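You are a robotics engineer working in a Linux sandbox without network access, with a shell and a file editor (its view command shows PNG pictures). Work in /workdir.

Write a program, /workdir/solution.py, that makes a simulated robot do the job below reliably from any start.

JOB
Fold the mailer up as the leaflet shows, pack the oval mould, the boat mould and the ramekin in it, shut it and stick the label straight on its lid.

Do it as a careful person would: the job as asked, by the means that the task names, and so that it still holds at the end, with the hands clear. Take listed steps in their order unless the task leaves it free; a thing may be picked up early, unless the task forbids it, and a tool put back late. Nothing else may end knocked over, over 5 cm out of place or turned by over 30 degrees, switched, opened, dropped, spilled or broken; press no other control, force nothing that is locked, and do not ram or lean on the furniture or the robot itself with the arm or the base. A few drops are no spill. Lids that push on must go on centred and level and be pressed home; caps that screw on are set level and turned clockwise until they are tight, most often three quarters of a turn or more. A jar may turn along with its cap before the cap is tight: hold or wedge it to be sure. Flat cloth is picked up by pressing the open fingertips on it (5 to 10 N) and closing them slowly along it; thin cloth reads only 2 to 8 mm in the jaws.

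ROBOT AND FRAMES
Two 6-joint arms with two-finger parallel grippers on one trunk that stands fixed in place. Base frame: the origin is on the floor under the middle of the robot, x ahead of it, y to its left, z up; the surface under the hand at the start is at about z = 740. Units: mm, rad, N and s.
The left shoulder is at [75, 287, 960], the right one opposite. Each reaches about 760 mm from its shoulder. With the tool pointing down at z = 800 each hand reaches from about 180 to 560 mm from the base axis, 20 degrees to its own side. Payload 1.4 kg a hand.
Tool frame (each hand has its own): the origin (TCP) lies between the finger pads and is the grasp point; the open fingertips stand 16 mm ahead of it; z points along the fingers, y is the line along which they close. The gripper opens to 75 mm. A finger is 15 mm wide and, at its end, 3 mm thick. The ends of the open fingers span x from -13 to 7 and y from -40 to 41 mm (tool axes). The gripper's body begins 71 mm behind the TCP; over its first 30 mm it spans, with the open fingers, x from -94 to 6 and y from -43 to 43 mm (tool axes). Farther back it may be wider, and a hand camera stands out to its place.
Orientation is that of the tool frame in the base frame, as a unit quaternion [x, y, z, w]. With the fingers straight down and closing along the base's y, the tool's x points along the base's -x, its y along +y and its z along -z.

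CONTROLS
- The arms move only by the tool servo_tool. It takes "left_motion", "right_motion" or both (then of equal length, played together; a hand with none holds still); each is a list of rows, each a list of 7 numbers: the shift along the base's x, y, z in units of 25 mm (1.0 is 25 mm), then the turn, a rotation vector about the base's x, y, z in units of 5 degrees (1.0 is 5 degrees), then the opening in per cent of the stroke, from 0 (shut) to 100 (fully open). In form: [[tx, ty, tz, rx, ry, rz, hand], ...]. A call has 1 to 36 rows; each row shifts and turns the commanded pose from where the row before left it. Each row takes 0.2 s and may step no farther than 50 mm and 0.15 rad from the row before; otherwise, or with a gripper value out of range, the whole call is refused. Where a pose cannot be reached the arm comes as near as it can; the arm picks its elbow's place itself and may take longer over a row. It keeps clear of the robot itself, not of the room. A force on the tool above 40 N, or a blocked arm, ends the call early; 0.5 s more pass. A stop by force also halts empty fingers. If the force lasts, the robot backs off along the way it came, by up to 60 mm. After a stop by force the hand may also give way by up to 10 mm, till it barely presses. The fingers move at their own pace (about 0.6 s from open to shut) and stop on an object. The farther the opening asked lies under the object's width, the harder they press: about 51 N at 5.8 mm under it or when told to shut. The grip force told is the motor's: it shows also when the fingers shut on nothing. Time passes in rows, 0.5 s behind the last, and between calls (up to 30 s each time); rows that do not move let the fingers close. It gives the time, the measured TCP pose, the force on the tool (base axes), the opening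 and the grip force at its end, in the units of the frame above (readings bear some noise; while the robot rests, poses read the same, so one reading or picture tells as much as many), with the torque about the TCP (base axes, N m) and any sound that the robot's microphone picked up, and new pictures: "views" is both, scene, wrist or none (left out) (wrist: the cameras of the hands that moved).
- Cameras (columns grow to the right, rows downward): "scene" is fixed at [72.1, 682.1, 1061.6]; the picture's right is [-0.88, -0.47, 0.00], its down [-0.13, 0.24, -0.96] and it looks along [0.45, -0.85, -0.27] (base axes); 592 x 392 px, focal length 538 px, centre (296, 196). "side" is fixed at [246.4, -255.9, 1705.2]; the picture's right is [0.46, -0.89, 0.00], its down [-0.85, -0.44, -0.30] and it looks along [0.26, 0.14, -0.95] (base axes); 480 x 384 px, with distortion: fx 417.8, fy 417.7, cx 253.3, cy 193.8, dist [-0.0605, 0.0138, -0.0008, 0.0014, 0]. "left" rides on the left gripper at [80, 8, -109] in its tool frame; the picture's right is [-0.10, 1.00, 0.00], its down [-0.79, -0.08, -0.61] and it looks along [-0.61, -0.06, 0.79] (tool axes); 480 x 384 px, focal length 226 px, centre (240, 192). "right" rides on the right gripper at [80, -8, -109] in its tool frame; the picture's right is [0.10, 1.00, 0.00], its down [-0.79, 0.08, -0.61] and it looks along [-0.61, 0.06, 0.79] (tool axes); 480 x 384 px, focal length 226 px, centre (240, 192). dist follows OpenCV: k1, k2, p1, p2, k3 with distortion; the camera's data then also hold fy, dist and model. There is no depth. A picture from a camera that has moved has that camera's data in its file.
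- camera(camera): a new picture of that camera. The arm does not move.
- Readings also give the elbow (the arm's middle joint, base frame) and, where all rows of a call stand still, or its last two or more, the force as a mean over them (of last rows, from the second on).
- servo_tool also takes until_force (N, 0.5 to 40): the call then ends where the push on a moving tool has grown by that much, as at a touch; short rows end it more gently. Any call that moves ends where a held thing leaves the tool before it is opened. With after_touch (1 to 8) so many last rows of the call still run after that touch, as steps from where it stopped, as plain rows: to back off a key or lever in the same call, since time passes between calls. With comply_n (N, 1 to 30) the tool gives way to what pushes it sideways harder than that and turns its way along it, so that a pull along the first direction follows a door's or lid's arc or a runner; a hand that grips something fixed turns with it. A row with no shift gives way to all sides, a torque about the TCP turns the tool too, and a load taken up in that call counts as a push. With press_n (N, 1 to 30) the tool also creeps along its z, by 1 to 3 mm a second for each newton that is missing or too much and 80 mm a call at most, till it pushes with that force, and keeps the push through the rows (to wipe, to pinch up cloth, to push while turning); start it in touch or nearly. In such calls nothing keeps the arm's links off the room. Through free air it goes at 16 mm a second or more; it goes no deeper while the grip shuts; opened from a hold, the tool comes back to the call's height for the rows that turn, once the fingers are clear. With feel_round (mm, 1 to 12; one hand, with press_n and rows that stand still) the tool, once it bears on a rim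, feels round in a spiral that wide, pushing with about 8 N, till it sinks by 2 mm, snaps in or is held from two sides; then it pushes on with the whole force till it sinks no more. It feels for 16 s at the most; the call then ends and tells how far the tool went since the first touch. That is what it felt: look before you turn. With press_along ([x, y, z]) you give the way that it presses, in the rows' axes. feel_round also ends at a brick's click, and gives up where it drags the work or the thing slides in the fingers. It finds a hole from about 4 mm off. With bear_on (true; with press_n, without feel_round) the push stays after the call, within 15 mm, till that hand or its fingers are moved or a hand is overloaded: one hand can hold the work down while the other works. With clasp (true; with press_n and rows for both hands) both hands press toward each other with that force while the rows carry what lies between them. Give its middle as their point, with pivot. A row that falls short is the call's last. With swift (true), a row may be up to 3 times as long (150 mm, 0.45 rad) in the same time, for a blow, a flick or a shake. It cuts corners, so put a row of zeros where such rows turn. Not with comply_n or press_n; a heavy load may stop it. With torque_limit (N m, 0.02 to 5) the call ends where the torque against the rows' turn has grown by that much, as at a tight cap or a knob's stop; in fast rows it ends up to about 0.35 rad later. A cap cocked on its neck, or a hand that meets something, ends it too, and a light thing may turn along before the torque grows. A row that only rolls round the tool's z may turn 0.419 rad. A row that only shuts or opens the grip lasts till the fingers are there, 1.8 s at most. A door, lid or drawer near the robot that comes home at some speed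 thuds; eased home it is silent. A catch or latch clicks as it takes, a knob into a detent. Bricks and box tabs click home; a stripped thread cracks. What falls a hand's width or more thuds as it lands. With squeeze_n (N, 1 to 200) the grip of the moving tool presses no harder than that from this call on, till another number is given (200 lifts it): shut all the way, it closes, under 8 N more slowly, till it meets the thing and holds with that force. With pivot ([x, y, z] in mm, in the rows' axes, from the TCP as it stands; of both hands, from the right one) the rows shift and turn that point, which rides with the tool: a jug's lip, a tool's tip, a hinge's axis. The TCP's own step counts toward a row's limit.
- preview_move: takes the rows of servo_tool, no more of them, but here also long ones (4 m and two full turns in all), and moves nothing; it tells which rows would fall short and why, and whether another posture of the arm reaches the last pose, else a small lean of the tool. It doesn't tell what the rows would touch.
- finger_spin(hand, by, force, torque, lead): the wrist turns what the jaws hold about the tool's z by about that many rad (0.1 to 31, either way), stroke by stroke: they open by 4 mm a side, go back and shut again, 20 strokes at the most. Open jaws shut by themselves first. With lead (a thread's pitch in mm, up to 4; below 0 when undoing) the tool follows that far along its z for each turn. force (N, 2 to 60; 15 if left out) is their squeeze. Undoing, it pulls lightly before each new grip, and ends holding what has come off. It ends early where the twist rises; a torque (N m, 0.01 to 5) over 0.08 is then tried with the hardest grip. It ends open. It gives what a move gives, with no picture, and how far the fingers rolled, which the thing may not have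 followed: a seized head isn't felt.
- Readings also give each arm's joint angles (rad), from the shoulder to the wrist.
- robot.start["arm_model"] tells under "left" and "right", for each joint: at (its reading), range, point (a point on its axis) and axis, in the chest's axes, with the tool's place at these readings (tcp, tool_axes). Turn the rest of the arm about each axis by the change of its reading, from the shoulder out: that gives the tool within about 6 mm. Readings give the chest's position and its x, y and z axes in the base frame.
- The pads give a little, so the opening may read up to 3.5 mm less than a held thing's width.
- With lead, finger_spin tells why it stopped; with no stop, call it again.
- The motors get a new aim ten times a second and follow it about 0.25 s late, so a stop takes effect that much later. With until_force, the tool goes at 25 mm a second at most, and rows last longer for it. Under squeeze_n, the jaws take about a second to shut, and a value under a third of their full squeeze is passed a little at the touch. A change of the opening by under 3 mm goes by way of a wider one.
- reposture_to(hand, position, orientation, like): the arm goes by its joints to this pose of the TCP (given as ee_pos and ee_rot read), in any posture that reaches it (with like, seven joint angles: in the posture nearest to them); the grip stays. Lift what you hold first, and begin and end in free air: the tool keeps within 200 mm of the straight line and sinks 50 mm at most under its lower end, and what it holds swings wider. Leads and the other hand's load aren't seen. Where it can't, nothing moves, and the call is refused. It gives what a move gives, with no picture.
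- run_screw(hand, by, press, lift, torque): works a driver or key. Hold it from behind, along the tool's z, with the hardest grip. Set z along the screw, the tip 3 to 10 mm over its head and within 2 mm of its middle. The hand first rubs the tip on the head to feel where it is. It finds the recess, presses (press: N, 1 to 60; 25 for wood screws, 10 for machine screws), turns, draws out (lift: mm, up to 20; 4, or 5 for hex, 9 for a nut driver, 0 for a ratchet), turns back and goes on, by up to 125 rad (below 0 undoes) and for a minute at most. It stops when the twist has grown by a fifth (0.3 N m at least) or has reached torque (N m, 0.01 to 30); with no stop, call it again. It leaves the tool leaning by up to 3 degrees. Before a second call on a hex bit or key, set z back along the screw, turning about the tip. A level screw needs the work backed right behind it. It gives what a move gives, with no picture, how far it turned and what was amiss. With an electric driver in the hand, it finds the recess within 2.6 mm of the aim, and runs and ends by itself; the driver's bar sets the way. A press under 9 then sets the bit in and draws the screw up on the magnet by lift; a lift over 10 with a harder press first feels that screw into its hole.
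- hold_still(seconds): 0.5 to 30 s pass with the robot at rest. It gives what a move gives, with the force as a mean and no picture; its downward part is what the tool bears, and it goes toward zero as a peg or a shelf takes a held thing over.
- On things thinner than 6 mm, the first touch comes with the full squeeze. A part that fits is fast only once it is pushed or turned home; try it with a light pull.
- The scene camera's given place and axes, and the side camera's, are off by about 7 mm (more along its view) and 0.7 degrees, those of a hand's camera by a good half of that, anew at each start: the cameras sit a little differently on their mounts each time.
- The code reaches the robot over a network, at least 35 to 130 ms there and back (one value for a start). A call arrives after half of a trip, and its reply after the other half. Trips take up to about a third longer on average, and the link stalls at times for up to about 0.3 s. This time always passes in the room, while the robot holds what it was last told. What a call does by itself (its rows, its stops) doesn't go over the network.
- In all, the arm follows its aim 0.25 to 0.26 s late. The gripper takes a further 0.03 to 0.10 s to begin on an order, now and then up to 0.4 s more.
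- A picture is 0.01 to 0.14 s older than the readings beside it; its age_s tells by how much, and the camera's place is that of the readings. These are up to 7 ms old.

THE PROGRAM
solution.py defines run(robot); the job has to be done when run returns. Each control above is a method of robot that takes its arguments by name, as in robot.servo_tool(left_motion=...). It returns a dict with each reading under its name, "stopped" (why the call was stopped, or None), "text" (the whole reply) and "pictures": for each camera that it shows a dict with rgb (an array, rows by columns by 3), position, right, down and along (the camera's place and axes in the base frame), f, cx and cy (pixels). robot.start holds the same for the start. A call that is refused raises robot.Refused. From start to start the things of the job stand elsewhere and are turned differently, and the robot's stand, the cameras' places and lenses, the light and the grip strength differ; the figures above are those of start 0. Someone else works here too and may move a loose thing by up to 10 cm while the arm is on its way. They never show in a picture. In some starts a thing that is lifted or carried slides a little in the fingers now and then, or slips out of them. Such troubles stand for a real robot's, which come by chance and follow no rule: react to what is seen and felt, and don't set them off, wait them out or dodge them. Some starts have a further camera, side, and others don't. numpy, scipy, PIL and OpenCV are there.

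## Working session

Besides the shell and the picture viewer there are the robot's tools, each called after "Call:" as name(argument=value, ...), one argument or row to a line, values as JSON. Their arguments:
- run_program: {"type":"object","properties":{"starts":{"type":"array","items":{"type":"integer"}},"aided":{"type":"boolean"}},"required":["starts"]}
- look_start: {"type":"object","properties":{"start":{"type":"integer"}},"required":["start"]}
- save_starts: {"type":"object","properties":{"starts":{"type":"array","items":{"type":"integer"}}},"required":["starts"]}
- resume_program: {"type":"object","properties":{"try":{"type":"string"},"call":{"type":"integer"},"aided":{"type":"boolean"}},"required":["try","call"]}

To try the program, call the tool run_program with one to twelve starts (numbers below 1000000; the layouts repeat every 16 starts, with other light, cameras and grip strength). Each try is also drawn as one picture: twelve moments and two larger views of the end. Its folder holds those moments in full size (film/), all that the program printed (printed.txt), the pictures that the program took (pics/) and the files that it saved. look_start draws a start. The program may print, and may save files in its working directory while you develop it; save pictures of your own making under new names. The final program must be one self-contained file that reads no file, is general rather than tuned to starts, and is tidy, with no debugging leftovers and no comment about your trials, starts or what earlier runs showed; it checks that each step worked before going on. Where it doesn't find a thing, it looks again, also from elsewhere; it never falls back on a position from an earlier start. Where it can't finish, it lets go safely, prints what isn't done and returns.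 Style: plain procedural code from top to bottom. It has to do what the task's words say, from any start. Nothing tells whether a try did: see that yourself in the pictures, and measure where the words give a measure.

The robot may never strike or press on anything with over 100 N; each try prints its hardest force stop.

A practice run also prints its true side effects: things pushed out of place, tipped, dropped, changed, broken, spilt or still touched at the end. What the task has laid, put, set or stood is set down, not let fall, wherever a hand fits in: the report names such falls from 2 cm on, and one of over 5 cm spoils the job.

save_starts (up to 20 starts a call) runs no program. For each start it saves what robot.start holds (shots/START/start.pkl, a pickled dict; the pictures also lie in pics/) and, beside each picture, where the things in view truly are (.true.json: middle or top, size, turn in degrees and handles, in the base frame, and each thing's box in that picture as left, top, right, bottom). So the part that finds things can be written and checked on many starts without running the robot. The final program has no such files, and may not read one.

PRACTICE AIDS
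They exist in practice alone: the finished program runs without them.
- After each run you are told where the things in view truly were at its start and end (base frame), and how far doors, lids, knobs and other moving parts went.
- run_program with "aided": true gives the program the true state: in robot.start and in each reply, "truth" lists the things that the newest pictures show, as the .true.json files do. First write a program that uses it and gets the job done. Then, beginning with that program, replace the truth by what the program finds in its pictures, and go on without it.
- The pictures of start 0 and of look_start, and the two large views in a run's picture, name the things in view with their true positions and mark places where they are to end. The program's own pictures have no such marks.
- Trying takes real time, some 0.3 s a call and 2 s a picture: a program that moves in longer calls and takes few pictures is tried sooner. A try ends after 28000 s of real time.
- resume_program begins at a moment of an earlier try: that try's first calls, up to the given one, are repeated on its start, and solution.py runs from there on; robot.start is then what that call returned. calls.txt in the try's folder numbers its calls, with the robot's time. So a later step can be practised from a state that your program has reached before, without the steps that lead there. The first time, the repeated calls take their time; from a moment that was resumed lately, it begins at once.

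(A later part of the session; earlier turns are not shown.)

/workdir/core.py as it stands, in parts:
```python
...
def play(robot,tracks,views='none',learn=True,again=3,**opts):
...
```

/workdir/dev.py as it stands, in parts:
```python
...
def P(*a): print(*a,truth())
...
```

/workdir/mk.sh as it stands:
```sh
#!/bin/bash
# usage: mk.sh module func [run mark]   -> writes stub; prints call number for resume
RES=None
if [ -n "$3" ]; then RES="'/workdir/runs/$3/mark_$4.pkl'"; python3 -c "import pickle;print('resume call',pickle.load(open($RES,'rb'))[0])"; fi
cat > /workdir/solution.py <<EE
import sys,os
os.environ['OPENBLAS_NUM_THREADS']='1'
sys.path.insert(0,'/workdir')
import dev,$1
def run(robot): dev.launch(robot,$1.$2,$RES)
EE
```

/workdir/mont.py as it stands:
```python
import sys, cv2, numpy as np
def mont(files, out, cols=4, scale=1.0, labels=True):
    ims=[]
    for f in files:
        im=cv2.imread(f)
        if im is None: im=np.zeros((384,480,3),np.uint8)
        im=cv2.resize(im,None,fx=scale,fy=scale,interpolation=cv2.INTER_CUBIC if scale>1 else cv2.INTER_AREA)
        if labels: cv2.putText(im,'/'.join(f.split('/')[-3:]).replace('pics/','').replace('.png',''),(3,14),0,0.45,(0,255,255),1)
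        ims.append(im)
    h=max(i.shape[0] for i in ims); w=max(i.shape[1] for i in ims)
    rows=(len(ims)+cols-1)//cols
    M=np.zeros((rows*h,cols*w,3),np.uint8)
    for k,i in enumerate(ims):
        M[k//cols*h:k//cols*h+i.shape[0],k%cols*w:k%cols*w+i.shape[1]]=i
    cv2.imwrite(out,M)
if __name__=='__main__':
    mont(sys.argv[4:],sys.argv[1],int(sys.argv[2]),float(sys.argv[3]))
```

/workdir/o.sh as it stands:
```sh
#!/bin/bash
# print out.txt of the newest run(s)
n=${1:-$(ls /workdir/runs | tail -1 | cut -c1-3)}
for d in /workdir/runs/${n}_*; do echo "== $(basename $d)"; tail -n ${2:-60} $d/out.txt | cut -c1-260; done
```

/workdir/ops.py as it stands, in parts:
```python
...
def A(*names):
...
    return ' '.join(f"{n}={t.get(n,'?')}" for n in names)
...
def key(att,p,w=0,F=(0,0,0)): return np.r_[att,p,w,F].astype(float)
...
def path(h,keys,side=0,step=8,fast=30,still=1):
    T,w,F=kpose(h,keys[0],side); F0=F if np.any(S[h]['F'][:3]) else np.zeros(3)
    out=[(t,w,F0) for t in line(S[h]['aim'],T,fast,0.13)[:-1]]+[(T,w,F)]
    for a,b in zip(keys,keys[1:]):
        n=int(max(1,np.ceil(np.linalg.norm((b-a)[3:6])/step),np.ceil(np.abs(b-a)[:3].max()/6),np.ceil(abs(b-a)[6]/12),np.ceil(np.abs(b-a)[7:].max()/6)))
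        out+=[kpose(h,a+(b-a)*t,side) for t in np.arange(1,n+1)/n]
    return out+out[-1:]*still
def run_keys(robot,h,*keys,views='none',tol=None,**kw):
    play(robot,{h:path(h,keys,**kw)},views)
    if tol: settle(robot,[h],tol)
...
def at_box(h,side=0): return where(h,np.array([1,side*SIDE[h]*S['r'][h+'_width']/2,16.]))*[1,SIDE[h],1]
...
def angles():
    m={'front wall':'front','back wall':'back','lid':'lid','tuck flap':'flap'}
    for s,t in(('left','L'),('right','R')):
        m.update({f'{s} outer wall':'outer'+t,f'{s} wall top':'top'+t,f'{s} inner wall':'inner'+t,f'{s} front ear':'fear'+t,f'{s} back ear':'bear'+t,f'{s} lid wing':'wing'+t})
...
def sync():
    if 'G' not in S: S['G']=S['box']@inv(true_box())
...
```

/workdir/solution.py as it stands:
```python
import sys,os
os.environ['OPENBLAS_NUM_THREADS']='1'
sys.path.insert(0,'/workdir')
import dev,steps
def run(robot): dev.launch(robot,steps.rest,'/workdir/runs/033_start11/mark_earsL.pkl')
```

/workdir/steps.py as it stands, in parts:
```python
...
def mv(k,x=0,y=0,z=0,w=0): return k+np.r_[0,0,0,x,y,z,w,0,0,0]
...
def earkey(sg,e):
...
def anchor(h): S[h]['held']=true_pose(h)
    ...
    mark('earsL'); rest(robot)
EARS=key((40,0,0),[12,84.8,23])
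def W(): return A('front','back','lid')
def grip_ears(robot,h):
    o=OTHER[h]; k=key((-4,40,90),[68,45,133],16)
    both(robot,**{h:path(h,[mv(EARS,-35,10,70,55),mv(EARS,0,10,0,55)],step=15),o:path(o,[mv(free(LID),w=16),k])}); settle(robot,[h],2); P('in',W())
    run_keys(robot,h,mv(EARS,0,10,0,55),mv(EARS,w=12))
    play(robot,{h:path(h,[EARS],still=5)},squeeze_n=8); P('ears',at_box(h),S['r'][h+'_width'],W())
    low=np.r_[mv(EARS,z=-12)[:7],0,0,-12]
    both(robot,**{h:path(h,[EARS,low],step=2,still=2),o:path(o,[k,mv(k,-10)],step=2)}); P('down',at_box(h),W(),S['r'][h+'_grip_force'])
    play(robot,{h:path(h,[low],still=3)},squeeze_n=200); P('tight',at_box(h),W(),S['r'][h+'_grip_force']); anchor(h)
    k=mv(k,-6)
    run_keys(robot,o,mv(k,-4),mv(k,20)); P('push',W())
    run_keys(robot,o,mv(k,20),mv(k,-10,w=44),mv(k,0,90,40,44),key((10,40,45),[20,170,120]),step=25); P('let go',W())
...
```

```bash
cd /workdir; ./o.sh 035 90
```

```text
== 035_start11
77 in front=? back=77.8 lid=3.6 Lbear=86 Lfear=77 back=78 lid=4 @[418.0, -19.0, 741.0] -4 t0
79 ears [11.2 87.6 20.5] 2.4 front=81.8 back=78.1 lid=4.0 Lbear=91 Lfear=91 front=82 @[420.0, -11.0, 742.0] -3 t0
80 down [ 5.1 85.7  8.1] front=83.6 back=92.8 lid=-4.3 19.7 Lfear=93 back=93 front=84 lid=-4 @[419.0, -14.0, 741.0] -4 t0
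81 tight [ 5.5 85.9  7.6] front=84.2 back=92.8 lid=-4.3 17.8  @[419.0, -14.0, 741.0] -4 t0
82 push front=84.9 back=92.8 lid=-10.7 lid=-11 @[422.0, -15.0, 741.0] -2 t0
83 let go front=86.0 back=92.8 lid=-1.4 front=86 lid=-1 @[422.0, -15.0, 741.0] -2 t0
83 MARK held
84 at [ 75.2 103.9  26.7]  @[422.0, -15.0, 741.0] -2 t0
85 ear 90 [14.4 90.8 23.7] [16.9 83.6 28.3] Rbear=17 Rfear=-37 @[422.0, -15.0, 741.0] -2 t0
86 ear 148 [26.2 57.4 24.3] [37.1 49.5 33.9]  @[422.0, -15.0, 741.0] -2 t0
87 off front=86.8 back=92.8 lid=-1.9  @[422.0, -15.0, 741.0] -2 t0
88 at [-94.9  88.7  18.6]  @[422.0, -15.0, 741.0] -2 t0
89 ear 90 [-17.3  90.8  28. ] [-19.3  89.   28. ] Rfear=86 @[422.0, -15.0, 741.0] -2 t0
90 ear 152 [-31.   55.8  27. ] [-28.6  56.3  29.4] Rfear=158 @[422.0, -15.0, 741.0] -2 t0
91 off front=87.3 back=92.8 lid=-1.9 Rfear=82 @[422.0, -15.0, 741.0] -2 t0
91 MARK ears
92 rolled front=87.2 back=92.7 lid=-1.9 Louter=6 @[420.0, -7.0, 754.0] -2 t7
93 under [ -7.8 190.3  34.8] Rinner=3 Router=2 Rtop=4 @[420.0, -7.0, 755.0] -2 t8
94 45 [-10.3 171.8  66.7] front=87.2 back=92.8 lid=-1.9 Lfear=91 Louter=2 Rinner=12 Rtop=59 @[415.0, -19.0, 743.0] -3 t1
95 side 90 [ -5.2  89.  108.5] front=87.2 back=92.8 lid=-1.9  @[415.0, -19.0, 741.0] -3 t0
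96 over 90 [-8.  39.  61.1] [-16.8  46.3  51.3] Router=0 Rtop=30 @[415.0, -19.0, 741.0] -3 t0
96 MARK overright
97 tuck 60 [-5.7 62.4 19.1] 32.6 []  @[415.0, -19.0, 741.0] -3 t0
98 tuck 80 [-3.  74.3 15.7] 17.4 [] Rfear=86 Rinner=-0 @[415.0, -19.0, 741.0] -3 t0
99 tuck 90 [-4.2 80.  13.7] 10.0 [] Rfear=89 @[415.0, -19.0, 741.0] -3 t0
100 drag [-1.4 85.2  7.8] 10.0 [] Louter=1 @[415.0, -19.0, 741.0] -3 t0
100 MARK sideR
101 off [] Rfear=82 @[415.0, -19.0, 741.0] -3 t0
102 press [-20.1  89.3  41.1] [] Rfear=74 Rwing=-2 front=88 @[415.0, -19.0, 741.0] -3 t0
103 press [-36.8  99.3  24. ] [] Rfear=24 @[415.0, -19.0, 741.0] -3 t0
104 up [] Rfear=54 lid=-9 @[417.0, -19.0, 741.0] -2 t0
104 END real 90 cpu 3 sim 229.3
```

```bash
cd /workdir; cat > exp8.py <<'E'
from steps import *
def run(robot):
    h=R
    robot.camera(camera='side'); sync(); print(S['ang']['back'])
    k=earkey(1,-35); run_keys(robot,h,mv(k,0,45,45),k,step=20); P('at',at_box(h))
    for e in range(-15,91,15):
        play(robot,{h:path(h,[earkey(1,e-15),earkey(1,e)])},views='wrist' if e in(15,45,60) else 'none'); P(e,earkey(1,e)[3:6],at_box(h),A('Rbear'),S['r'][h+'_ft_force'])
E
./mk.sh exp8 run 035_start11 held
```

```text
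resume call 83
```

Call:
resume_program(
  try="035_start11",
  call=83,
  aided=true,
)

```text
start 11: the program ran to its end; ended at 187 s after 10 calls; force stops 0; side effects: sb box left front ear is still touched; sb box right back ear is still touched; sb box left back ear is still touched; picture: runs/036_start11/film.png
truly, at the start (base frame, mm): mailer middle [427.0, -25.0, 741.0], turned -90.0 degrees; oval mould middle [450.0, -374.0, 749.0], turned -26.0 degrees; mailer inside top [431.0, -25.0, 743.0], turned -90.0 degrees; boat mould middle [470.0, 304.0, 748.0], turned 167.0 degrees; ramekin middle [577.0, 300.0, 751.0], turned 129.0 degrees; label middle [524.0, -355.0, 815.0], turned -90.0 degrees; mailer right front ear middle [348.0, -132.0, 741.0], turned to -0.0 degrees (shut 90.0, open 0.0); mailer left front ear middle [348.0, 83.0, 741.0], turned to -0.0 degrees (shut 90.0, open 0.0); mailer right wall top middle [427.0, -174.0, 741.0], turned to -0.0 degrees (shut 90.0, open 0.0); mailer right outer wall middle [427.0, -142.0, 741.0], turned to -0.0 degrees (shut 90.0, open 0.0); mailer right inner wall middle [427.0, -206.0, 741.0], turned to -0.0 degrees (shut 90.0, open 0.0); mailer left wall top middle [427.0, 125.0, 741.0], turned to -0.0 degrees (shut 90.0, open 0.0); mailer left outer wall middle [427.0, 93.0, 741.0], turned to -0.0 degrees (shut 90.0, open 0.0); mailer left inner wall middle [427.0, 157.0, 741.0], turned to -0.0 degrees (shut 90.0, open 0.0); mailer front wall middle [347.0, -24.0, 741.0], turned to -0.0 degrees (shut 90.0, open 0.0); mailer right back ear middle [506.0, -132.0, 741.0], turned to 0.0 degrees (shut 90.0, open 0.0)
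truly, at the end (base frame, mm): mailer middle [421.0, -15.0, 742.0], turned -93.0 degrees; oval mould middle [450.0, -374.0, 749.0], turned -26.0 degrees; mailer inside top [425.0, -15.0, 743.0], turned -93.0 degrees; boat mould middle [470.0, 304.0, 748.0], turned 167.0 degrees; ramekin middle [577.0, 300.0, 751.0], turned 129.0 degrees; label middle [524.0, -355.0, 815.0], turned -90.0 degrees; mailer right back ear middle [445.0, -108.0, 768.0], turned to 72.9 degrees (shut 90.0, open 0.0); mailer left back ear middle [452.0, 68.0, 768.0], turned to 92.4 degrees (shut 90.0, open 0.0); mailer left front ear middle [395.0, 70.0, 770.0], turned to 92.7 degrees (shut 90.0, open 0.0); mailer right outer wall middle [416.0, -132.0, 742.0], turned to -0.2 degrees (shut 90.0, open 0.0); mailer left outer wall middle [426.0, 102.0, 742.0], turned to 0.8 degrees (shut 90.0, open 0.0); mailer right wall top middle [414.0, -165.0, 742.0], turned to 0.0 degrees (shut 90.0, open 0.0); mailer left wall top middle [427.0, 135.0, 742.0], turned to 0.9 degrees (shut 90.0, open 0.0); mailer right front ear middle [350.0, -115.0, 769.0], turned to -37.1 degrees (shut 90.0, open 0.0); mailer right lid wing middle [464.0, -115.0, 850.0], turned to 0.4 degrees (shut 90.0, open 0.0); mailer right inner wall middle [413.0, -196.0, 742.0], turned to -0.0 degrees (shut 90.0, open 0.0)
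truly, parts that move: mailer right front ear turns from 90 (shut) to 0 (open) degrees: -0 at the start, -37.1 to -0 on the way, -37.1 at the end; mailer left front ear turns from 90 (shut) to 0 (open) degrees: -0 at the start, -0 to 93 on the way, 92.7 at the end; mailer right wall top turns from 90 (shut) to 0 (open) degrees: -0 at the start, -0 to -0 on the way, 0 at the end; mailer right outer wall turns from 90 (shut) to 0 (open) degrees: -0 at the start, -0.2 to 0.2 on the way, -0.2 at the end; mailer right inner wall turns from 90 (shut) to 0 (open) degrees: -0 at the start, -0 to -0 on the way, -0 at the end; mailer left wall top turns from 90 (shut) to 0 (open) degrees: -0 at the start, -0 to 0.9 on the way, 0.9 at the end; mailer left outer wall turns from 90 (shut) to 0 (open) degrees: -0 at the start, -0 to 0.8 on the way, 0.8 at the end; mailer left inner wall turns from 90 (shut) to 0 (open) degrees: -0 at the start, -0 to 0.5 on the way, 0.5 at the end
```

```bash
cd /workdir; ./o.sh; ls runs/036_start11/pics; python3 mont.py /tmp/m.png 3 1 runs/036_start11/pics/*_right.png
```

```text
== 036_start11
84 92.8
85 at [ 75.3 104.5  27.8] Lbear=92 Lfear=92 back=93 front=87 @[422.0, -15.0, 741.0] -2 t0
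86 -15 [ 68.3 114.1  30.4] [ 68.9 114.2  25.5] Rbear=-1.0 [8.5, 0.0, -2.9]  @[422.0, -15.0, 741.0] -2 t0
87 0 [ 60.1 117.8  30. ] [ 59.  118.4  28.2] Rbear=-1.0 [8.1, 0.8, -4.1]  @[422.0, -15.0, 741.0] -2 t0
88 15 [ 50.3 119.   29.5] [ 50.6 118.9  30.8] Rbear=11.0 [8.3, -0.6, -3.6] Rbear=11 @[422.0, -15.0, 741.0] -2 t0
89 30 [ 40.6 117.4  29. ] [ 37.9 118.4  31.4] Rbear=27.4 [7.5, -2.4, -3.3] Rbear=27 @[421.0, -15.0, 741.0] -2 t0
90 45 [ 31.3 113.6  27.5] [ 27.1 114.5  27.8] Rbear=47.0 [6.3, -1.9, -3.5] Rbear=47 Rfear=-37 @[421.0, -15.0, 741.0] -3 t0
91 60 [ 23.4 107.2  26.2] [ 17.3 105.   26.6] Rbear=65.7 [5.2, -0.4, -3.7] Rbear=66 @[421.0, -15.0, 741.0] -3 t0
92 75 [17.8 99.7 24.9] [ 17.3 100.3  27.1] Rbear=71.3 [4.6, -1.0, -3.3] Rbear=71 @[421.0, -15.0, 741.0] -3 t0
93 90 [14.4 90.8 23.7] [18.4 97.9 26.9] Rbear=72.8 [5.1, -1.4, -4.5]  @[421.0, -15.0, 742.0] -3 t0
93 END real 20 cpu 1 sim 187.3
116_side.json
116_side.png
120_right.json
120_right.png
122_right.json
122_right.png
124_right.json
124_right.png
```

```bash
cd /workdir
python3 - <<'E'
s=open('steps.py').read()
a=s.index("EARS=key("); b=s.index("    run_keys(robot,o,mv(k,-4),mv(k,20))")
s=s[:a]+'''EARS=key((40,0,0),[8,84.8,19])
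def W(): return A('front','back','lid')
def grip_ears(robot,h):
    o=OTHER[h]
    run_keys(robot,h,mv(EARS,-35,10,70,55),mv(EARS,0,10,0,55),step=15,tol=2); P('in',W())
    run_keys(robot,h,mv(EARS,0,10,0,55),mv(EARS,w=12),mv(EARS,w=1.6),still=3); P('ears',at_box(h),S['r'][h+'_width'],S['r'][h+'_grip_force'],W())
    for d,F in((3,5),(5,8),(7,11)):
        low=np.r_[mv(EARS,0.7*d,0,-0.7*d,1.6)[:7],0.6*F,0,-0.8*F]
        run_keys(robot,h,low,still=2); P('down',d,at_box(h),W(),S['r'][h+'_grip_force'])
        if angles()['front']>86: break
    run_keys(robot,h,np.r_[low[:6],0,0,0,-8],still=3); P('tight',at_box(h),W(),S['r'][h+'_grip_force']); anchor(h)
    k=key((0,40,90),[58,45,133],16); run_keys(robot,o,k)
'''+s[b:]
open('steps.py','w').write(s)
E
./mk.sh steps rest 033_start11 earsL
```

```text
resume call 73
```

Call:
resume_program(
  try="033_start11",
  call=73,
  aided=true,
)

```text
start 11: the program ran to its end; ended at 230 s after 33 calls; force stops 1, the hardest at 40 N; side effects: sb box left front ear is still touched; sb box left back ear is still touched; sb box flap is still touched; picture: runs/037_start11/film.png
truly, at the start (base frame, mm): mailer middle [427.0, -25.0, 741.0], turned -90.0 degrees; oval mould middle [450.0, -374.0, 749.0], turned -26.0 degrees; mailer inside top [431.0, -25.0, 743.0], turned -90.0 degrees; boat mould middle [470.0, 304.0, 748.0], turned 167.0 degrees; ramekin middle [577.0, 300.0, 751.0], turned 129.0 degrees; label middle [524.0, -355.0, 815.0], turned -90.0 degrees; mailer right front ear middle [348.0, -132.0, 741.0], turned to -0.0 degrees (shut 90.0, open 0.0); mailer left front ear middle [348.0, 83.0, 741.0], turned to -0.0 degrees (shut 90.0, open 0.0); mailer right wall top middle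 [427.0, -174.0, 741.0], turned to -0.0 degrees (shut 90.0, open 0.0); mailer right outer wall middle [427.0, -142.0, 741.0], turned to -0.0 degrees (shut 90.0, open 0.0); mailer right inner wall middle [427.0, -206.0, 741.0], turned to -0.0 degrees (shut 90.0, open 0.0); mailer left wall top middle [427.0, 125.0, 741.0], turned to -0.0 degrees (shut 90.0, open 0.0); mailer left outer wall middle [427.0, 93.0, 741.0], turned to -0.0 degrees (shut 90.0, open 0.0); mailer left inner wall middle [427.0, 157.0, 741.0], turned to -0.0 degrees (shut 90.0, open 0.0); mailer front wall middle [347.0, -24.0, 741.0], turned to -0.0 degrees (shut 90.0, open 0.0); mailer right back ear middle [506.0, -132.0, 741.0], turned to 0.0 degrees (shut 90.0, open 0.0)
truly, at the end (base frame, mm): mailer middle [436.0, -10.0, 741.0], turned -91.0 degrees; oval mould middle [450.0, -374.0, 749.0], turned -26.0 degrees; mailer inside top [440.0, -10.0, 743.0], turned -91.0 degrees; boat mould middle [470.0, 304.0, 748.0], turned 167.0 degrees; ramekin middle [577.0, 300.0, 751.0], turned 129.0 degrees; label middle [524.0, -355.0, 815.0], turned -90.0 degrees; mailer left front ear middle [408.0, 75.0, 769.0], turned to 90.0 degrees (shut 90.0, open 0.0); mailer left back ear middle [465.0, 74.0, 768.0], turned to 90.2 degrees (shut 90.0, open 0.0); mailer left outer wall middle [438.0, 108.0, 742.0], turned to 0.8 degrees (shut 90.0, open 0.0); mailer right lid wing middle [489.0, -109.0, 849.0], turned to -1.4 degrees (shut 90.0, open 0.0); mailer right back ear middle [464.0, -104.0, 768.0], turned to 67.8 degrees (shut 90.0, open 0.0); mailer left wall top middle [439.0, 140.0, 742.0], turned to 0.8 degrees (shut 90.0, open 0.0); mailer right front ear middle [371.0, -113.0, 769.0],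 turned to -33.1 degrees (shut 90.0, open 0.0); mailer right outer wall middle [434.0, -127.0, 742.0], turned to 0.1 degrees (shut 90.0, open 0.0); mailer front wall middle [384.0, -9.0, 770.0], turned to 89.5 degrees (shut 90.0, open 0.0); mailer left inner wall middle [439.0, 171.0, 743.0], turned to 0.4 degrees (shut 90.0, open 0.0)
truly, parts that move: mailer right front ear turns from 90 (shut) to 0 (open) degrees: -0 at the start, -37.2 to -0 on the way, -33.1 at the end; mailer left front ear turns from 90 (shut) to 0 (open) degrees: -0 at the start, -0 to 92.2 on the way, 90 at the end; mailer right wall top turns from 90 (shut) to 0 (open) degrees: -0 at the start, -0 to 43.4 on the way, 27.9 at the end; mailer right outer wall turns from 90 (shut) to 0 (open) degrees: -0 at the start, -0 to 6.9 on the way, 0.1 at the end; mailer right inner wall turns from 90 (shut) to 0 (open) degrees: -0 at the start, -0.8 to 13.4 on the way, -0.8 at the end; mailer left wall top turns from 90 (shut) to 0 (open) degrees: -0 at the start, -0 to 0.9 on the way, 0.8 at the end; mailer left outer wall turns from 90 (shut) to 0 (open) degrees: -0 at the start, -0 to 6.4 on the way, 0.8 at the end; mailer left inner wall turns from 90 (shut) to 0 (open) degrees: -0 at the start, -0 to 0.5 on the way, 0.4 at the end
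```

```bash
cd /workdir; ./o.sh
```

```text
== 037_start11
77 in front=82.2 back=86.4 lid=4.6 Lbear=86 Lfear=77 front=82 lid=5 @[421.0, -18.0, 742.0] -2 t0
78 ears [ 5.7 86.1 16.8] 2.9 12.6 front=82.1 back=86.4 lid=4.6 Lfear=86 @[421.0, -18.0, 741.0] -2 t0
79 down 3 [ 8.9 85.7 17. ] front=82.1 back=86.4 lid=4.9 12.0  @[422.0, -18.0, 742.0] -3 t0
80 down 5 [15.7 86.  15.4] front=83.2 back=86.4 lid=4.9 11.8  @[429.0, -18.0, 742.0] -3 t0
81 down 7 [20.7 85.  14.9] front=84.1 back=86.4 lid=4.2 11.8 Lfear=88 front=84 @[434.0, -18.0, 742.0] -3 t0
82 tight [18.9 86.  13.2] front=84.4 back=86.4 lid=3.7 12.4  @[434.0, -18.0, 742.0] -3 t0
84 push front=84.7 back=86.4 lid=-0.5 lid=-0 @[437.0, -19.0, 742.0] -1 t0
85 let go front=84.9 back=90.0 lid=-0.5 back=90 @[437.0, -19.0, 742.0] -1 t0
85 MARK held
86 at [ 77.1 104.9  31.5]  @[437.0, -19.0, 742.0] -1 t0
87 ear 90 [15.5 90.8 25.5] [13.3 89.6 24.6] Lbear=92 Lfear=92 Rbear=80 Rfear=-37 @[431.0, -14.0, 742.0] -4 t0
88 ear 148 [27.3 57.4 25.5] [31.  58.6 27.5] Lfear=90 Rbear=131 back=93 @[440.0, -7.0, 741.0] 0 t0
89 off front=86.7 back=92.6 lid=-0.5 Rbear=68 front=87 @[440.0, -7.0, 741.0] 0 t0
90 at [-98.9  89.   16.6]  @[440.0, -7.0, 741.0] 0 t0
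91 ear 90 [-17.8  90.8  28.6] [-15.6  91.1  31. ] Rfear=-28 Rwing=-4 @[440.0, -7.0, 741.0] 0 t0
92 ear 152 [-31.5  55.8  27.4] [-30.3  56.5  27.2]  @[441.0, -7.0, 741.0] 1 t0
93 off front=86.8 back=92.8 lid=-0.5 Rwing=-1 @[441.0, -7.0, 741.0] 1 t0
93 MARK ears
94 rolled front=86.9 back=92.7 lid=-0.5 Lbear=90 Louter=6 @[436.0, -8.0, 754.0] -1 t7
95 STOP stopped in row 11 (right hand): the force on the tool passed its limit
95 under [  7.6 211.2  30.6]  @[437.0, -4.0, 754.0] -2 t7
96 45 [-11.5 178.   62.1] front=85.9 back=90.7 lid=-0.5 Lbear=91 Louter=1 Rinner=13 Router=7 Rtop=43 back=91 @[433.0, -9.0, 743.0] -4 t1
97 side 90 [-10.6  97.1 103.2] front=88.4 back=92.8 lid=-0.5 back=93 front=88 @[433.0, -9.0, 741.0] -3 t0
98 over 90 [-8.  39.  61.1] [-16.6  51.2  47.2] Router=0 Rtop=28 @[433.0, -9.0, 741.0] -3 t0
98 MARK overright
99 tuck 60 [-8.4 69.5 14.3] 33.0 [] Rbear=72 Rinner=-1 @[433.0, -9.0, 741.0] -3 t0
100 tuck 80 [-5.1 81.7 11.1] 17.8 [] Rbear=74 @[433.0, -9.0, 741.0] -3 t0
101 tuck 90 [-4.9 89.7  9.6] 9.9 []  @[434.0, -8.0, 741.0] -3 t0
102 drag [-4.  93.9  7.3] 9.8 []  @[434.0, -8.0, 741.0] -3 t0
102 MARK sideR
103 off [] Rbear=68 @[434.0, -8.0, 741.0] -3 t0
104 press [-19.8  94.8  34.3] []  @[435.0, -9.0, 741.0] -2 t0
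105 press [-45.6 109.4  11.2] [] Rfear=-33 @[435.0, -9.0, 741.0] -2 t0
106 up []  @[436.0, -10.0, 741.0] -1 t0
106 END real 94 cpu 3 sim 229.8
```

```bash
cd /workdir && ls && wc -l *.py
```

```text
__pycache__
cal.py
calan.py
calan2.py
calan3.py
core.py
dev.py
devlog.py
exp1.py
exp2.py
exp3.py
exp4.py
exp5.py
exp6.py
exp7.py
exp8.py
kin.py
mk.sh
mkstub.sh
mont.py
mountfit.py
o.sh
ops.py
outl.py
outl2.py
pics
runs
shape.py
shots
solution.py
start0
steps.py
t1.py
vis.py
viz.py
  151 cal.py
   26 calan.py
   35 calan2.py
   20 calan3.py
  108 core.py
   22 dev.py
   19 devlog.py
   39 exp1.py
   34 exp2.py
   18 exp3.py
    4 exp4.py
   11 exp5.py
   17 exp6.py
   13 exp7.py
    7 exp8.py
   38 kin.py
   17 mont.py
   69 mountfit.py
   74 ops.py
   58 outl.py
   57 outl2.py
   21 shape.py
    5 solution.py
  128 steps.py
    7 t1.py
  100 vis.py
   97 viz.py
 1195 total
```

```bash
cd /workdir && cat core.py ops.py
```

```text
import numpy as np
from kin import *
HANDS=('left','right')
OTHER={'left':'right','right':'left'}
KP=np.array([80,80,80,10,10,10.])
BAND=np.radians([[-0.55,-1.7,-1.5,-1.0,-0.75,-0.85],[0.55,1.6,0.9,1.1,0.65,0.8]])
PLAY=np.radians([0.11,0.1,0.05,0.05,0.07,0.03])
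FLEX=np.radians([0,0.13,0.1,0.6,0.7,0.2])
TIP=np.array([1,0,16.])
TABLE=740.
S={}
def mark(name): pass
def sag(h,q):
    T,P,A=fk(h,q)
    c=np.array([(P[1]+P[2])/2,(P[2]+P[3])/2,(P[3]+P[4])/2,P[5],T[:3,3]+T[:3,:3]@[-35,0,-90]]); m=np.array([1.2,0.9,0.45,0.35,0.7])*9.81e-3
    tau=[0]+[A[j]@np.cross(m[j-1:]@(c[j-1:]-P[j]),[0,0,-1]) for j in range(1,6)]
    return FLEX*(tau-np.array([0,7,6,0.3,0,0]))
def begin(r):
    for h in HANDS:
        q=six(r,h)
        S[h]=dict(q=q,qc=q.copy(),Tc=readpose(r,h),band=BAND.copy(),way=np.zeros(6),off=np.zeros(6),grip=r[h+'_width'],F=np.zeros(3))
        S[h]['aim']=true_pose(h)
    S['r']=r
def joints(h):
    s=S[h]; return s['q']+s['off']+sag(h,s['q'])
def true_pose(h): return fk(h,joints(h))[0]
def at(T,p): return np.asarray(p,float)@T[:3,:3].T+T[:3,3]
def tip(h,pt=TIP): return at(true_pose(h),pt)
def tool(az,tilt,roll,p,pt=TIP):
    R=rotv([0,0,np.radians(az)])@rotv([0,np.radians(180-tilt),0])@rotv([0,0,np.radians(roll)])
    return pose(R,np.array(p,float)-R@pt)
def shifted(T,d): return pose(T[:3,:3],T[:3,3]+d)
def line(T0,T1,step=25,rstep=0.1,pt=TIP):
    a,b=at(T0,pt),at(T1,pt); rv=logr(T1[:3,:3]@T0[:3,:3].T)
    n=int(max(1,np.ceil(np.linalg.norm(b-a)/step),np.ceil(np.linalg.norm(rv)/rstep)))
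    out=[]
    for t in np.arange(1,n+1)/n:
        R=rotv(rv*t)@T0[:3,:3]; out.append(pose(R,a+(b-a)*t-R@pt))
    return out
def commands(h,track):
    s=S[h]; q=(s['qd'] if np.any(s['F'][:3]) and 'qd' in s else s['q']).copy(); way=s['way'].copy(); seed=joints(h); out=[]; driven=np.zeros(6,bool)
    for T,g,F in track:
        seed,err=ik(h,T,seed)
        if err>3: print('unreachable',h,T[:3,3].round(),round(err,1),seed.round(2))
        qd=seed-s['off']; qd=qd-sag(h,qd); d=qd-q; go=np.abs(d)>np.radians([0.06,0.06,0.08,0.12,0.15,0.3])
        way=np.where(go,np.sign(d),way); q=np.where(go,qd,q); driven|=go
        load=np.zeros(6)
        if np.any(F[:3]):
            Tt,P,A=fk(h,seed); load=np.cross(A,at(Tt,F[3:] if len(F)>3 else TIP)-P)@F[:3]/1000/KP
        lead=np.where(way>0,s['band'][1],np.where(way<0,s['band'][0],0))
        out.append((np.clip(q+lead+load,LO,HI),g,way,q))
    return out,driven
def take(r):
    S['r']=r
    for h in HANDS: S[h]['q']=six(r,h)-PLAY*S[h]['way']
def rows_for(plan,n):
    """rows of servo_tool that lead through the planned joint commands, and the plan's index for each row"""
    last={h:S[h]['Tc'] for h in plan}; rows={h:[] for h in plan}; index=[]
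    for k in range(n):
        Ts={h:fk(h,plan[h][k][0])[0] for h in plan}
        ds={h:np.r_[Ts[h][:3,3]-last[h][:3,3],logr(Ts[h][:3,:3]@last[h][:3,:3].T)] for h in plan}
        m=int(max(max(np.linalg.norm(d[:3])/49,np.linalg.norm(d[3:])/0.148) for d in ds.values()))+1
        for h,d in ds.items():
            rows[h]+=[[*map(float,d[:3]/m/25),*map(float,np.degrees(d[3:])/m/5),float(np.clip(plan[h][k][1]/0.75,0,100))]]*m
        last=Ts; index+=[k]*m
    return rows,index,last
def play(robot,tracks,views='none',learn=True,again=3,**opts):
    n=max(len(t) for t in tracks.values()); tracks={h:t+t[-1:]*(n-len(t)) for h,t in tracks.items()}; plan={}; driven={}
    for h,t in tracks.items(): plan[h],driven[h]=commands(h,t)
    rows,index,last=rows_for(plan,n)
    for a in range(0,len(index),36):
        r=robot.servo_tool(views=views if a+36>=len(index) else 'none',**{h+'_motion':rows[h][a:a+36] for h in plan},**opts)
        for h in plan: S[h]['way']=plan[h][-1][2]; S[h]['grip']=tracks[h][-1][1]
        take(r)
        if r['stopped']:
            print('STOP',r['stopped'][:70])
            idle={h:[(S[h]['aim'],S[h]['grip'],S[h]['F'])] for h in HANDS if h not in plan}
            for h in HANDS: S[h].update(qc=six(r,h),Tc=readpose(r,h),way=np.zeros(6),aim=true_pose(h),F=np.zeros(3))
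            if 'left the tool' not in r['stopped'] or not again: return r
            k=index[min(a+int(r['stopped'].split('row ')[1].split()[0]),len(index)-1)]
            return play(robot,{**idle,**{h:t[k:]+t[-1:] for h,t in tracks.items()}},views,False,again-1,**opts)
        for k in r:
            if 'reach' in k or 'clear' in k: print('NOTE',k,r[k])
    for h in plan:
        s=S[h]; s.update(qc=plan[h][-1][0],qd=plan[h][-1][3],Tc=last[h],aim=tracks[h][-1][0],F=tracks[h][-1][2])
        if learn and not np.any(s['F'][:3]):
            short=np.clip(plan[h][-1][3]-s['q'],-0.01,0.01)
            for j in np.flatnonzero(driven[h]): s['band'][int(s['way'][j]>0),j]+=0.6*short[j]
    return r
def track(h,poses,grip=None,F=(0,0,0),step=25,rstep=0.1,still=1,start=None):
    g=S[h]['grip'] if grip is None else grip; T0=S[h]['aim'] if start is None else start; out=[]
    for T in poses: out+=line(T0,T,step,rstep); T0=T
    return [(T,g,np.array(F,float)) for T in out+[T0]*still]
def miss(h): return tip(h)-at(S[h]['aim'],TIP)
def settle(robot,hands,tol=1.2):
    for i in range(4):
        off=[h for h in hands if np.linalg.norm(miss(h))>tol]
        if not off: break
        play(robot,{h:track(h,[],still=1) for h in off})
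def go(robot,h,*poses,views='none',tol=None,learn=True,opts={},**kw):
    r=play(robot,{h:track(h,poses,**kw)},views,learn,**opts)
    if tol is not None: settle(robot,[h],tol)
    return S['r']
def lean(h,back,out,spin,p,pt=TIP):
    """tool pose with its point pt at p; the wrist leans toward the robot and to the hand's own side, and spin turns the camera from the robot to that side"""
    s=SIDE[h]; k=np.sin(np.radians(spin))**2; turn=lambda *v:rotv(np.radians(v))
    R=turn(0,-back*k,0)@turn(-out*s,0,0)@turn(0,-back*(1-k),0)@turn(0,0,-spin*s)@np.diag([-1.,1,-1])
    return pose(R,np.array(p,float)-R@pt)
from cal import *
from dev import P,mark
import dev
def bt(az,tilt,roll,p,pt=TIP): return S['box']@tool(az,tilt,roll,p,pt)
def bv(F): return S['box'][:3,:3]@np.array(F,float)
def where(h,pt=TIP): return at(inv(S['box']),tip(h,pt)).round(1)
def finger(side,w=75): return np.array([1,side*w/2,16.])
def hold(robot,h,az,tilt,roll,p,F=12,grip=0):
    go(robot,h,bt(az,tilt,roll,[p[0],p[1],90]),bt(az,tilt,roll,[p[0],p[1],15]),grip=grip,step=35,tol=2)
    go(robot,h,bt(az,tilt,roll,[p[0],p[1],4]),step=5,learn=False)
    go(robot,h,F=(0,0,-F),still=3)
def seq(h,items,g=None,step=8,pt=TIP):
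    out=[];T0=S[h]['aim']; g=S[h]['grip'] if g is None else g
    for T,F in items:
        out+=[(t,g,np.r_[bv(F),pt]) for t in line(T0,T,step,0.1,pt)]; T0=T
    return out+[out[-1]]
def A(*names):
    t={dev.short(a['name']):a['now'] for a in dev.R[0].known.values() if 'now' in a}
    return ' '.join(f"{n}={t.get(n,'?')}" for n in names)
def bl(h,att,p,pt=TIP): return S['box']@lean(h,*att,[p[0],p[1]*SIDE[h],p[2]],pt)
def press(robot,h,att,p,F=18,grip=0,z=3):
    go(robot,h,bl(h,att,[*p,z+40]),bl(h,att,[*p,z+10]),grip=grip,step=35,tol=2.5)
    play(robot,{h:track(h,[bl(h,att,[*p,z])],step=5,still=0)+track(h,[],F=(0,0,-F),still=3,start=bl(h,att,[*p,z]))})
def polar(c,r,a): return c[0]+r*np.cos(np.radians(a)),c[1]+r*np.sin(np.radians(a))
def key(att,p,w=0,F=(0,0,0)): return np.r_[att,p,w,F].astype(float)
def kpose(h,k,side=0):
    s=SIDE[h]; pt=np.array([1,side*s*k[6]/2,16.])
    return S['box']@lean(h,*k[:3],k[3:6]*[1,s,1],pt),k[6],np.r_[bv(k[7:]*[1,s,1]),pt]
def path(h,keys,side=0,step=8,fast=30,still=1):
    T,w,F=kpose(h,keys[0],side); F0=F if np.any(S[h]['F'][:3]) else np.zeros(3)
    out=[(t,w,F0) for t in line(S[h]['aim'],T,fast,0.13)[:-1]]+[(T,w,F)]
    for a,b in zip(keys,keys[1:]):
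        n=int(max(1,np.ceil(np.linalg.norm((b-a)[3:6])/step),np.ceil(np.abs(b-a)[:3].max()/6),np.ceil(abs(b-a)[6]/12),np.ceil(np.abs(b-a)[7:].max()/6)))
        out+=[kpose(h,a+(b-a)*t,side) for t in np.arange(1,n+1)/n]
    return out+out[-1:]*still
def run_keys(robot,h,*keys,views='none',tol=None,**kw):
    play(robot,{h:path(h,keys,**kw)},views)
    if tol: settle(robot,[h],tol)
def cs(a): return np.cos(np.radians(a)),np.sin(np.radians(a))
def press(robot,h,att,p,F=18,w=0,z=3):
    run_keys(robot,h,key(att,[*p,z+45],w),key(att,[*p,z+10],w),step=20,tol=2.5)
    run_keys(robot,h,key(att,[*p,z+10],w),key(att,[*p,z],w),key(att,[*p,z],w,(0,0,-F)),step=5,still=2)
def at_box(h,side=0): return where(h,np.array([1,side*SIDE[h]*S['r'][h+'_width']/2,16.]))*[1,SIDE[h],1]
L,R='left','right'
def true_box():
    a=[a for a in dev.R[0].known.values() if a['name']=='mailer'][0]
    return planar(a['centre'][0],a['centre'][1],a['yaw']+90)
def angles():
    m={'front wall':'front','back wall':'back','lid':'lid','tuck flap':'flap'}
    for s,t in(('left','L'),('right','R')):
        m.update({f'{s} outer wall':'outer'+t,f'{s} wall top':'top'+t,f'{s} inner wall':'inner'+t,f'{s} front ear':'fear'+t,f'{s} back ear':'bear'+t,f'{s} lid wing':'wing'+t})
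    return {m[a['name'][7:]]:a['now'] for a in dev.R[0].known.values() if 'now' in a and a['name'][7:] in m}
def sync():
    if 'G' not in S: S['G']=S['box']@inv(true_box())
    S['box']=S['G']@true_box(); S['ang']={'lid':4,**S.get('ang',{}),**angles()}
def both(robot,views='none',**ks): return play(robot,ks,views)
def yielding(h,p,n):
    T,P_,A_=fk(h,joints(h)); return ((np.cross(A_,p-P_)@n)**2/KP).sum()/1000
def push(robot,h,keys,N,side=0,most=14,slack=4,grow=0,log=None,step=6):
    """follow keys whose last three entries give the way of the load, and adapt the push to how far the tip lags"""
    for a,b in zip(keys,keys[1:]):
        N+=grow
        for _ in range(3):
            k=lambda k:np.r_[k[:7],k[7:]*N]
            play(robot,{h:path(h,[k(a),k(b)],side,step)[1:]}); a=b
            T,_,F=kpose(h,b,side); p=tip(h,F[3:]); lag=(at(T,F[3:])-p)@F[:3]
            if log: P(log,b[3:6],at_box(h,side),'N',round(N,1),'lag',round(lag,1))
            N=np.clip(N+0.9*lag/yielding(h,p,F[:3]),0.1,most)
            if lag<slack or N==most: break
    return N
def spot(name,x,y,off,**ang):
    """a point beside a panel, given as on the flat blank, and the panel's inward normal"""
    T=frames(ang)[IDX[name]]; return at(T,[x,y,THICK/2+off]),T[:3,2]
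def ramp(t,ts,vs): return np.interp(t,ts,vs)
```

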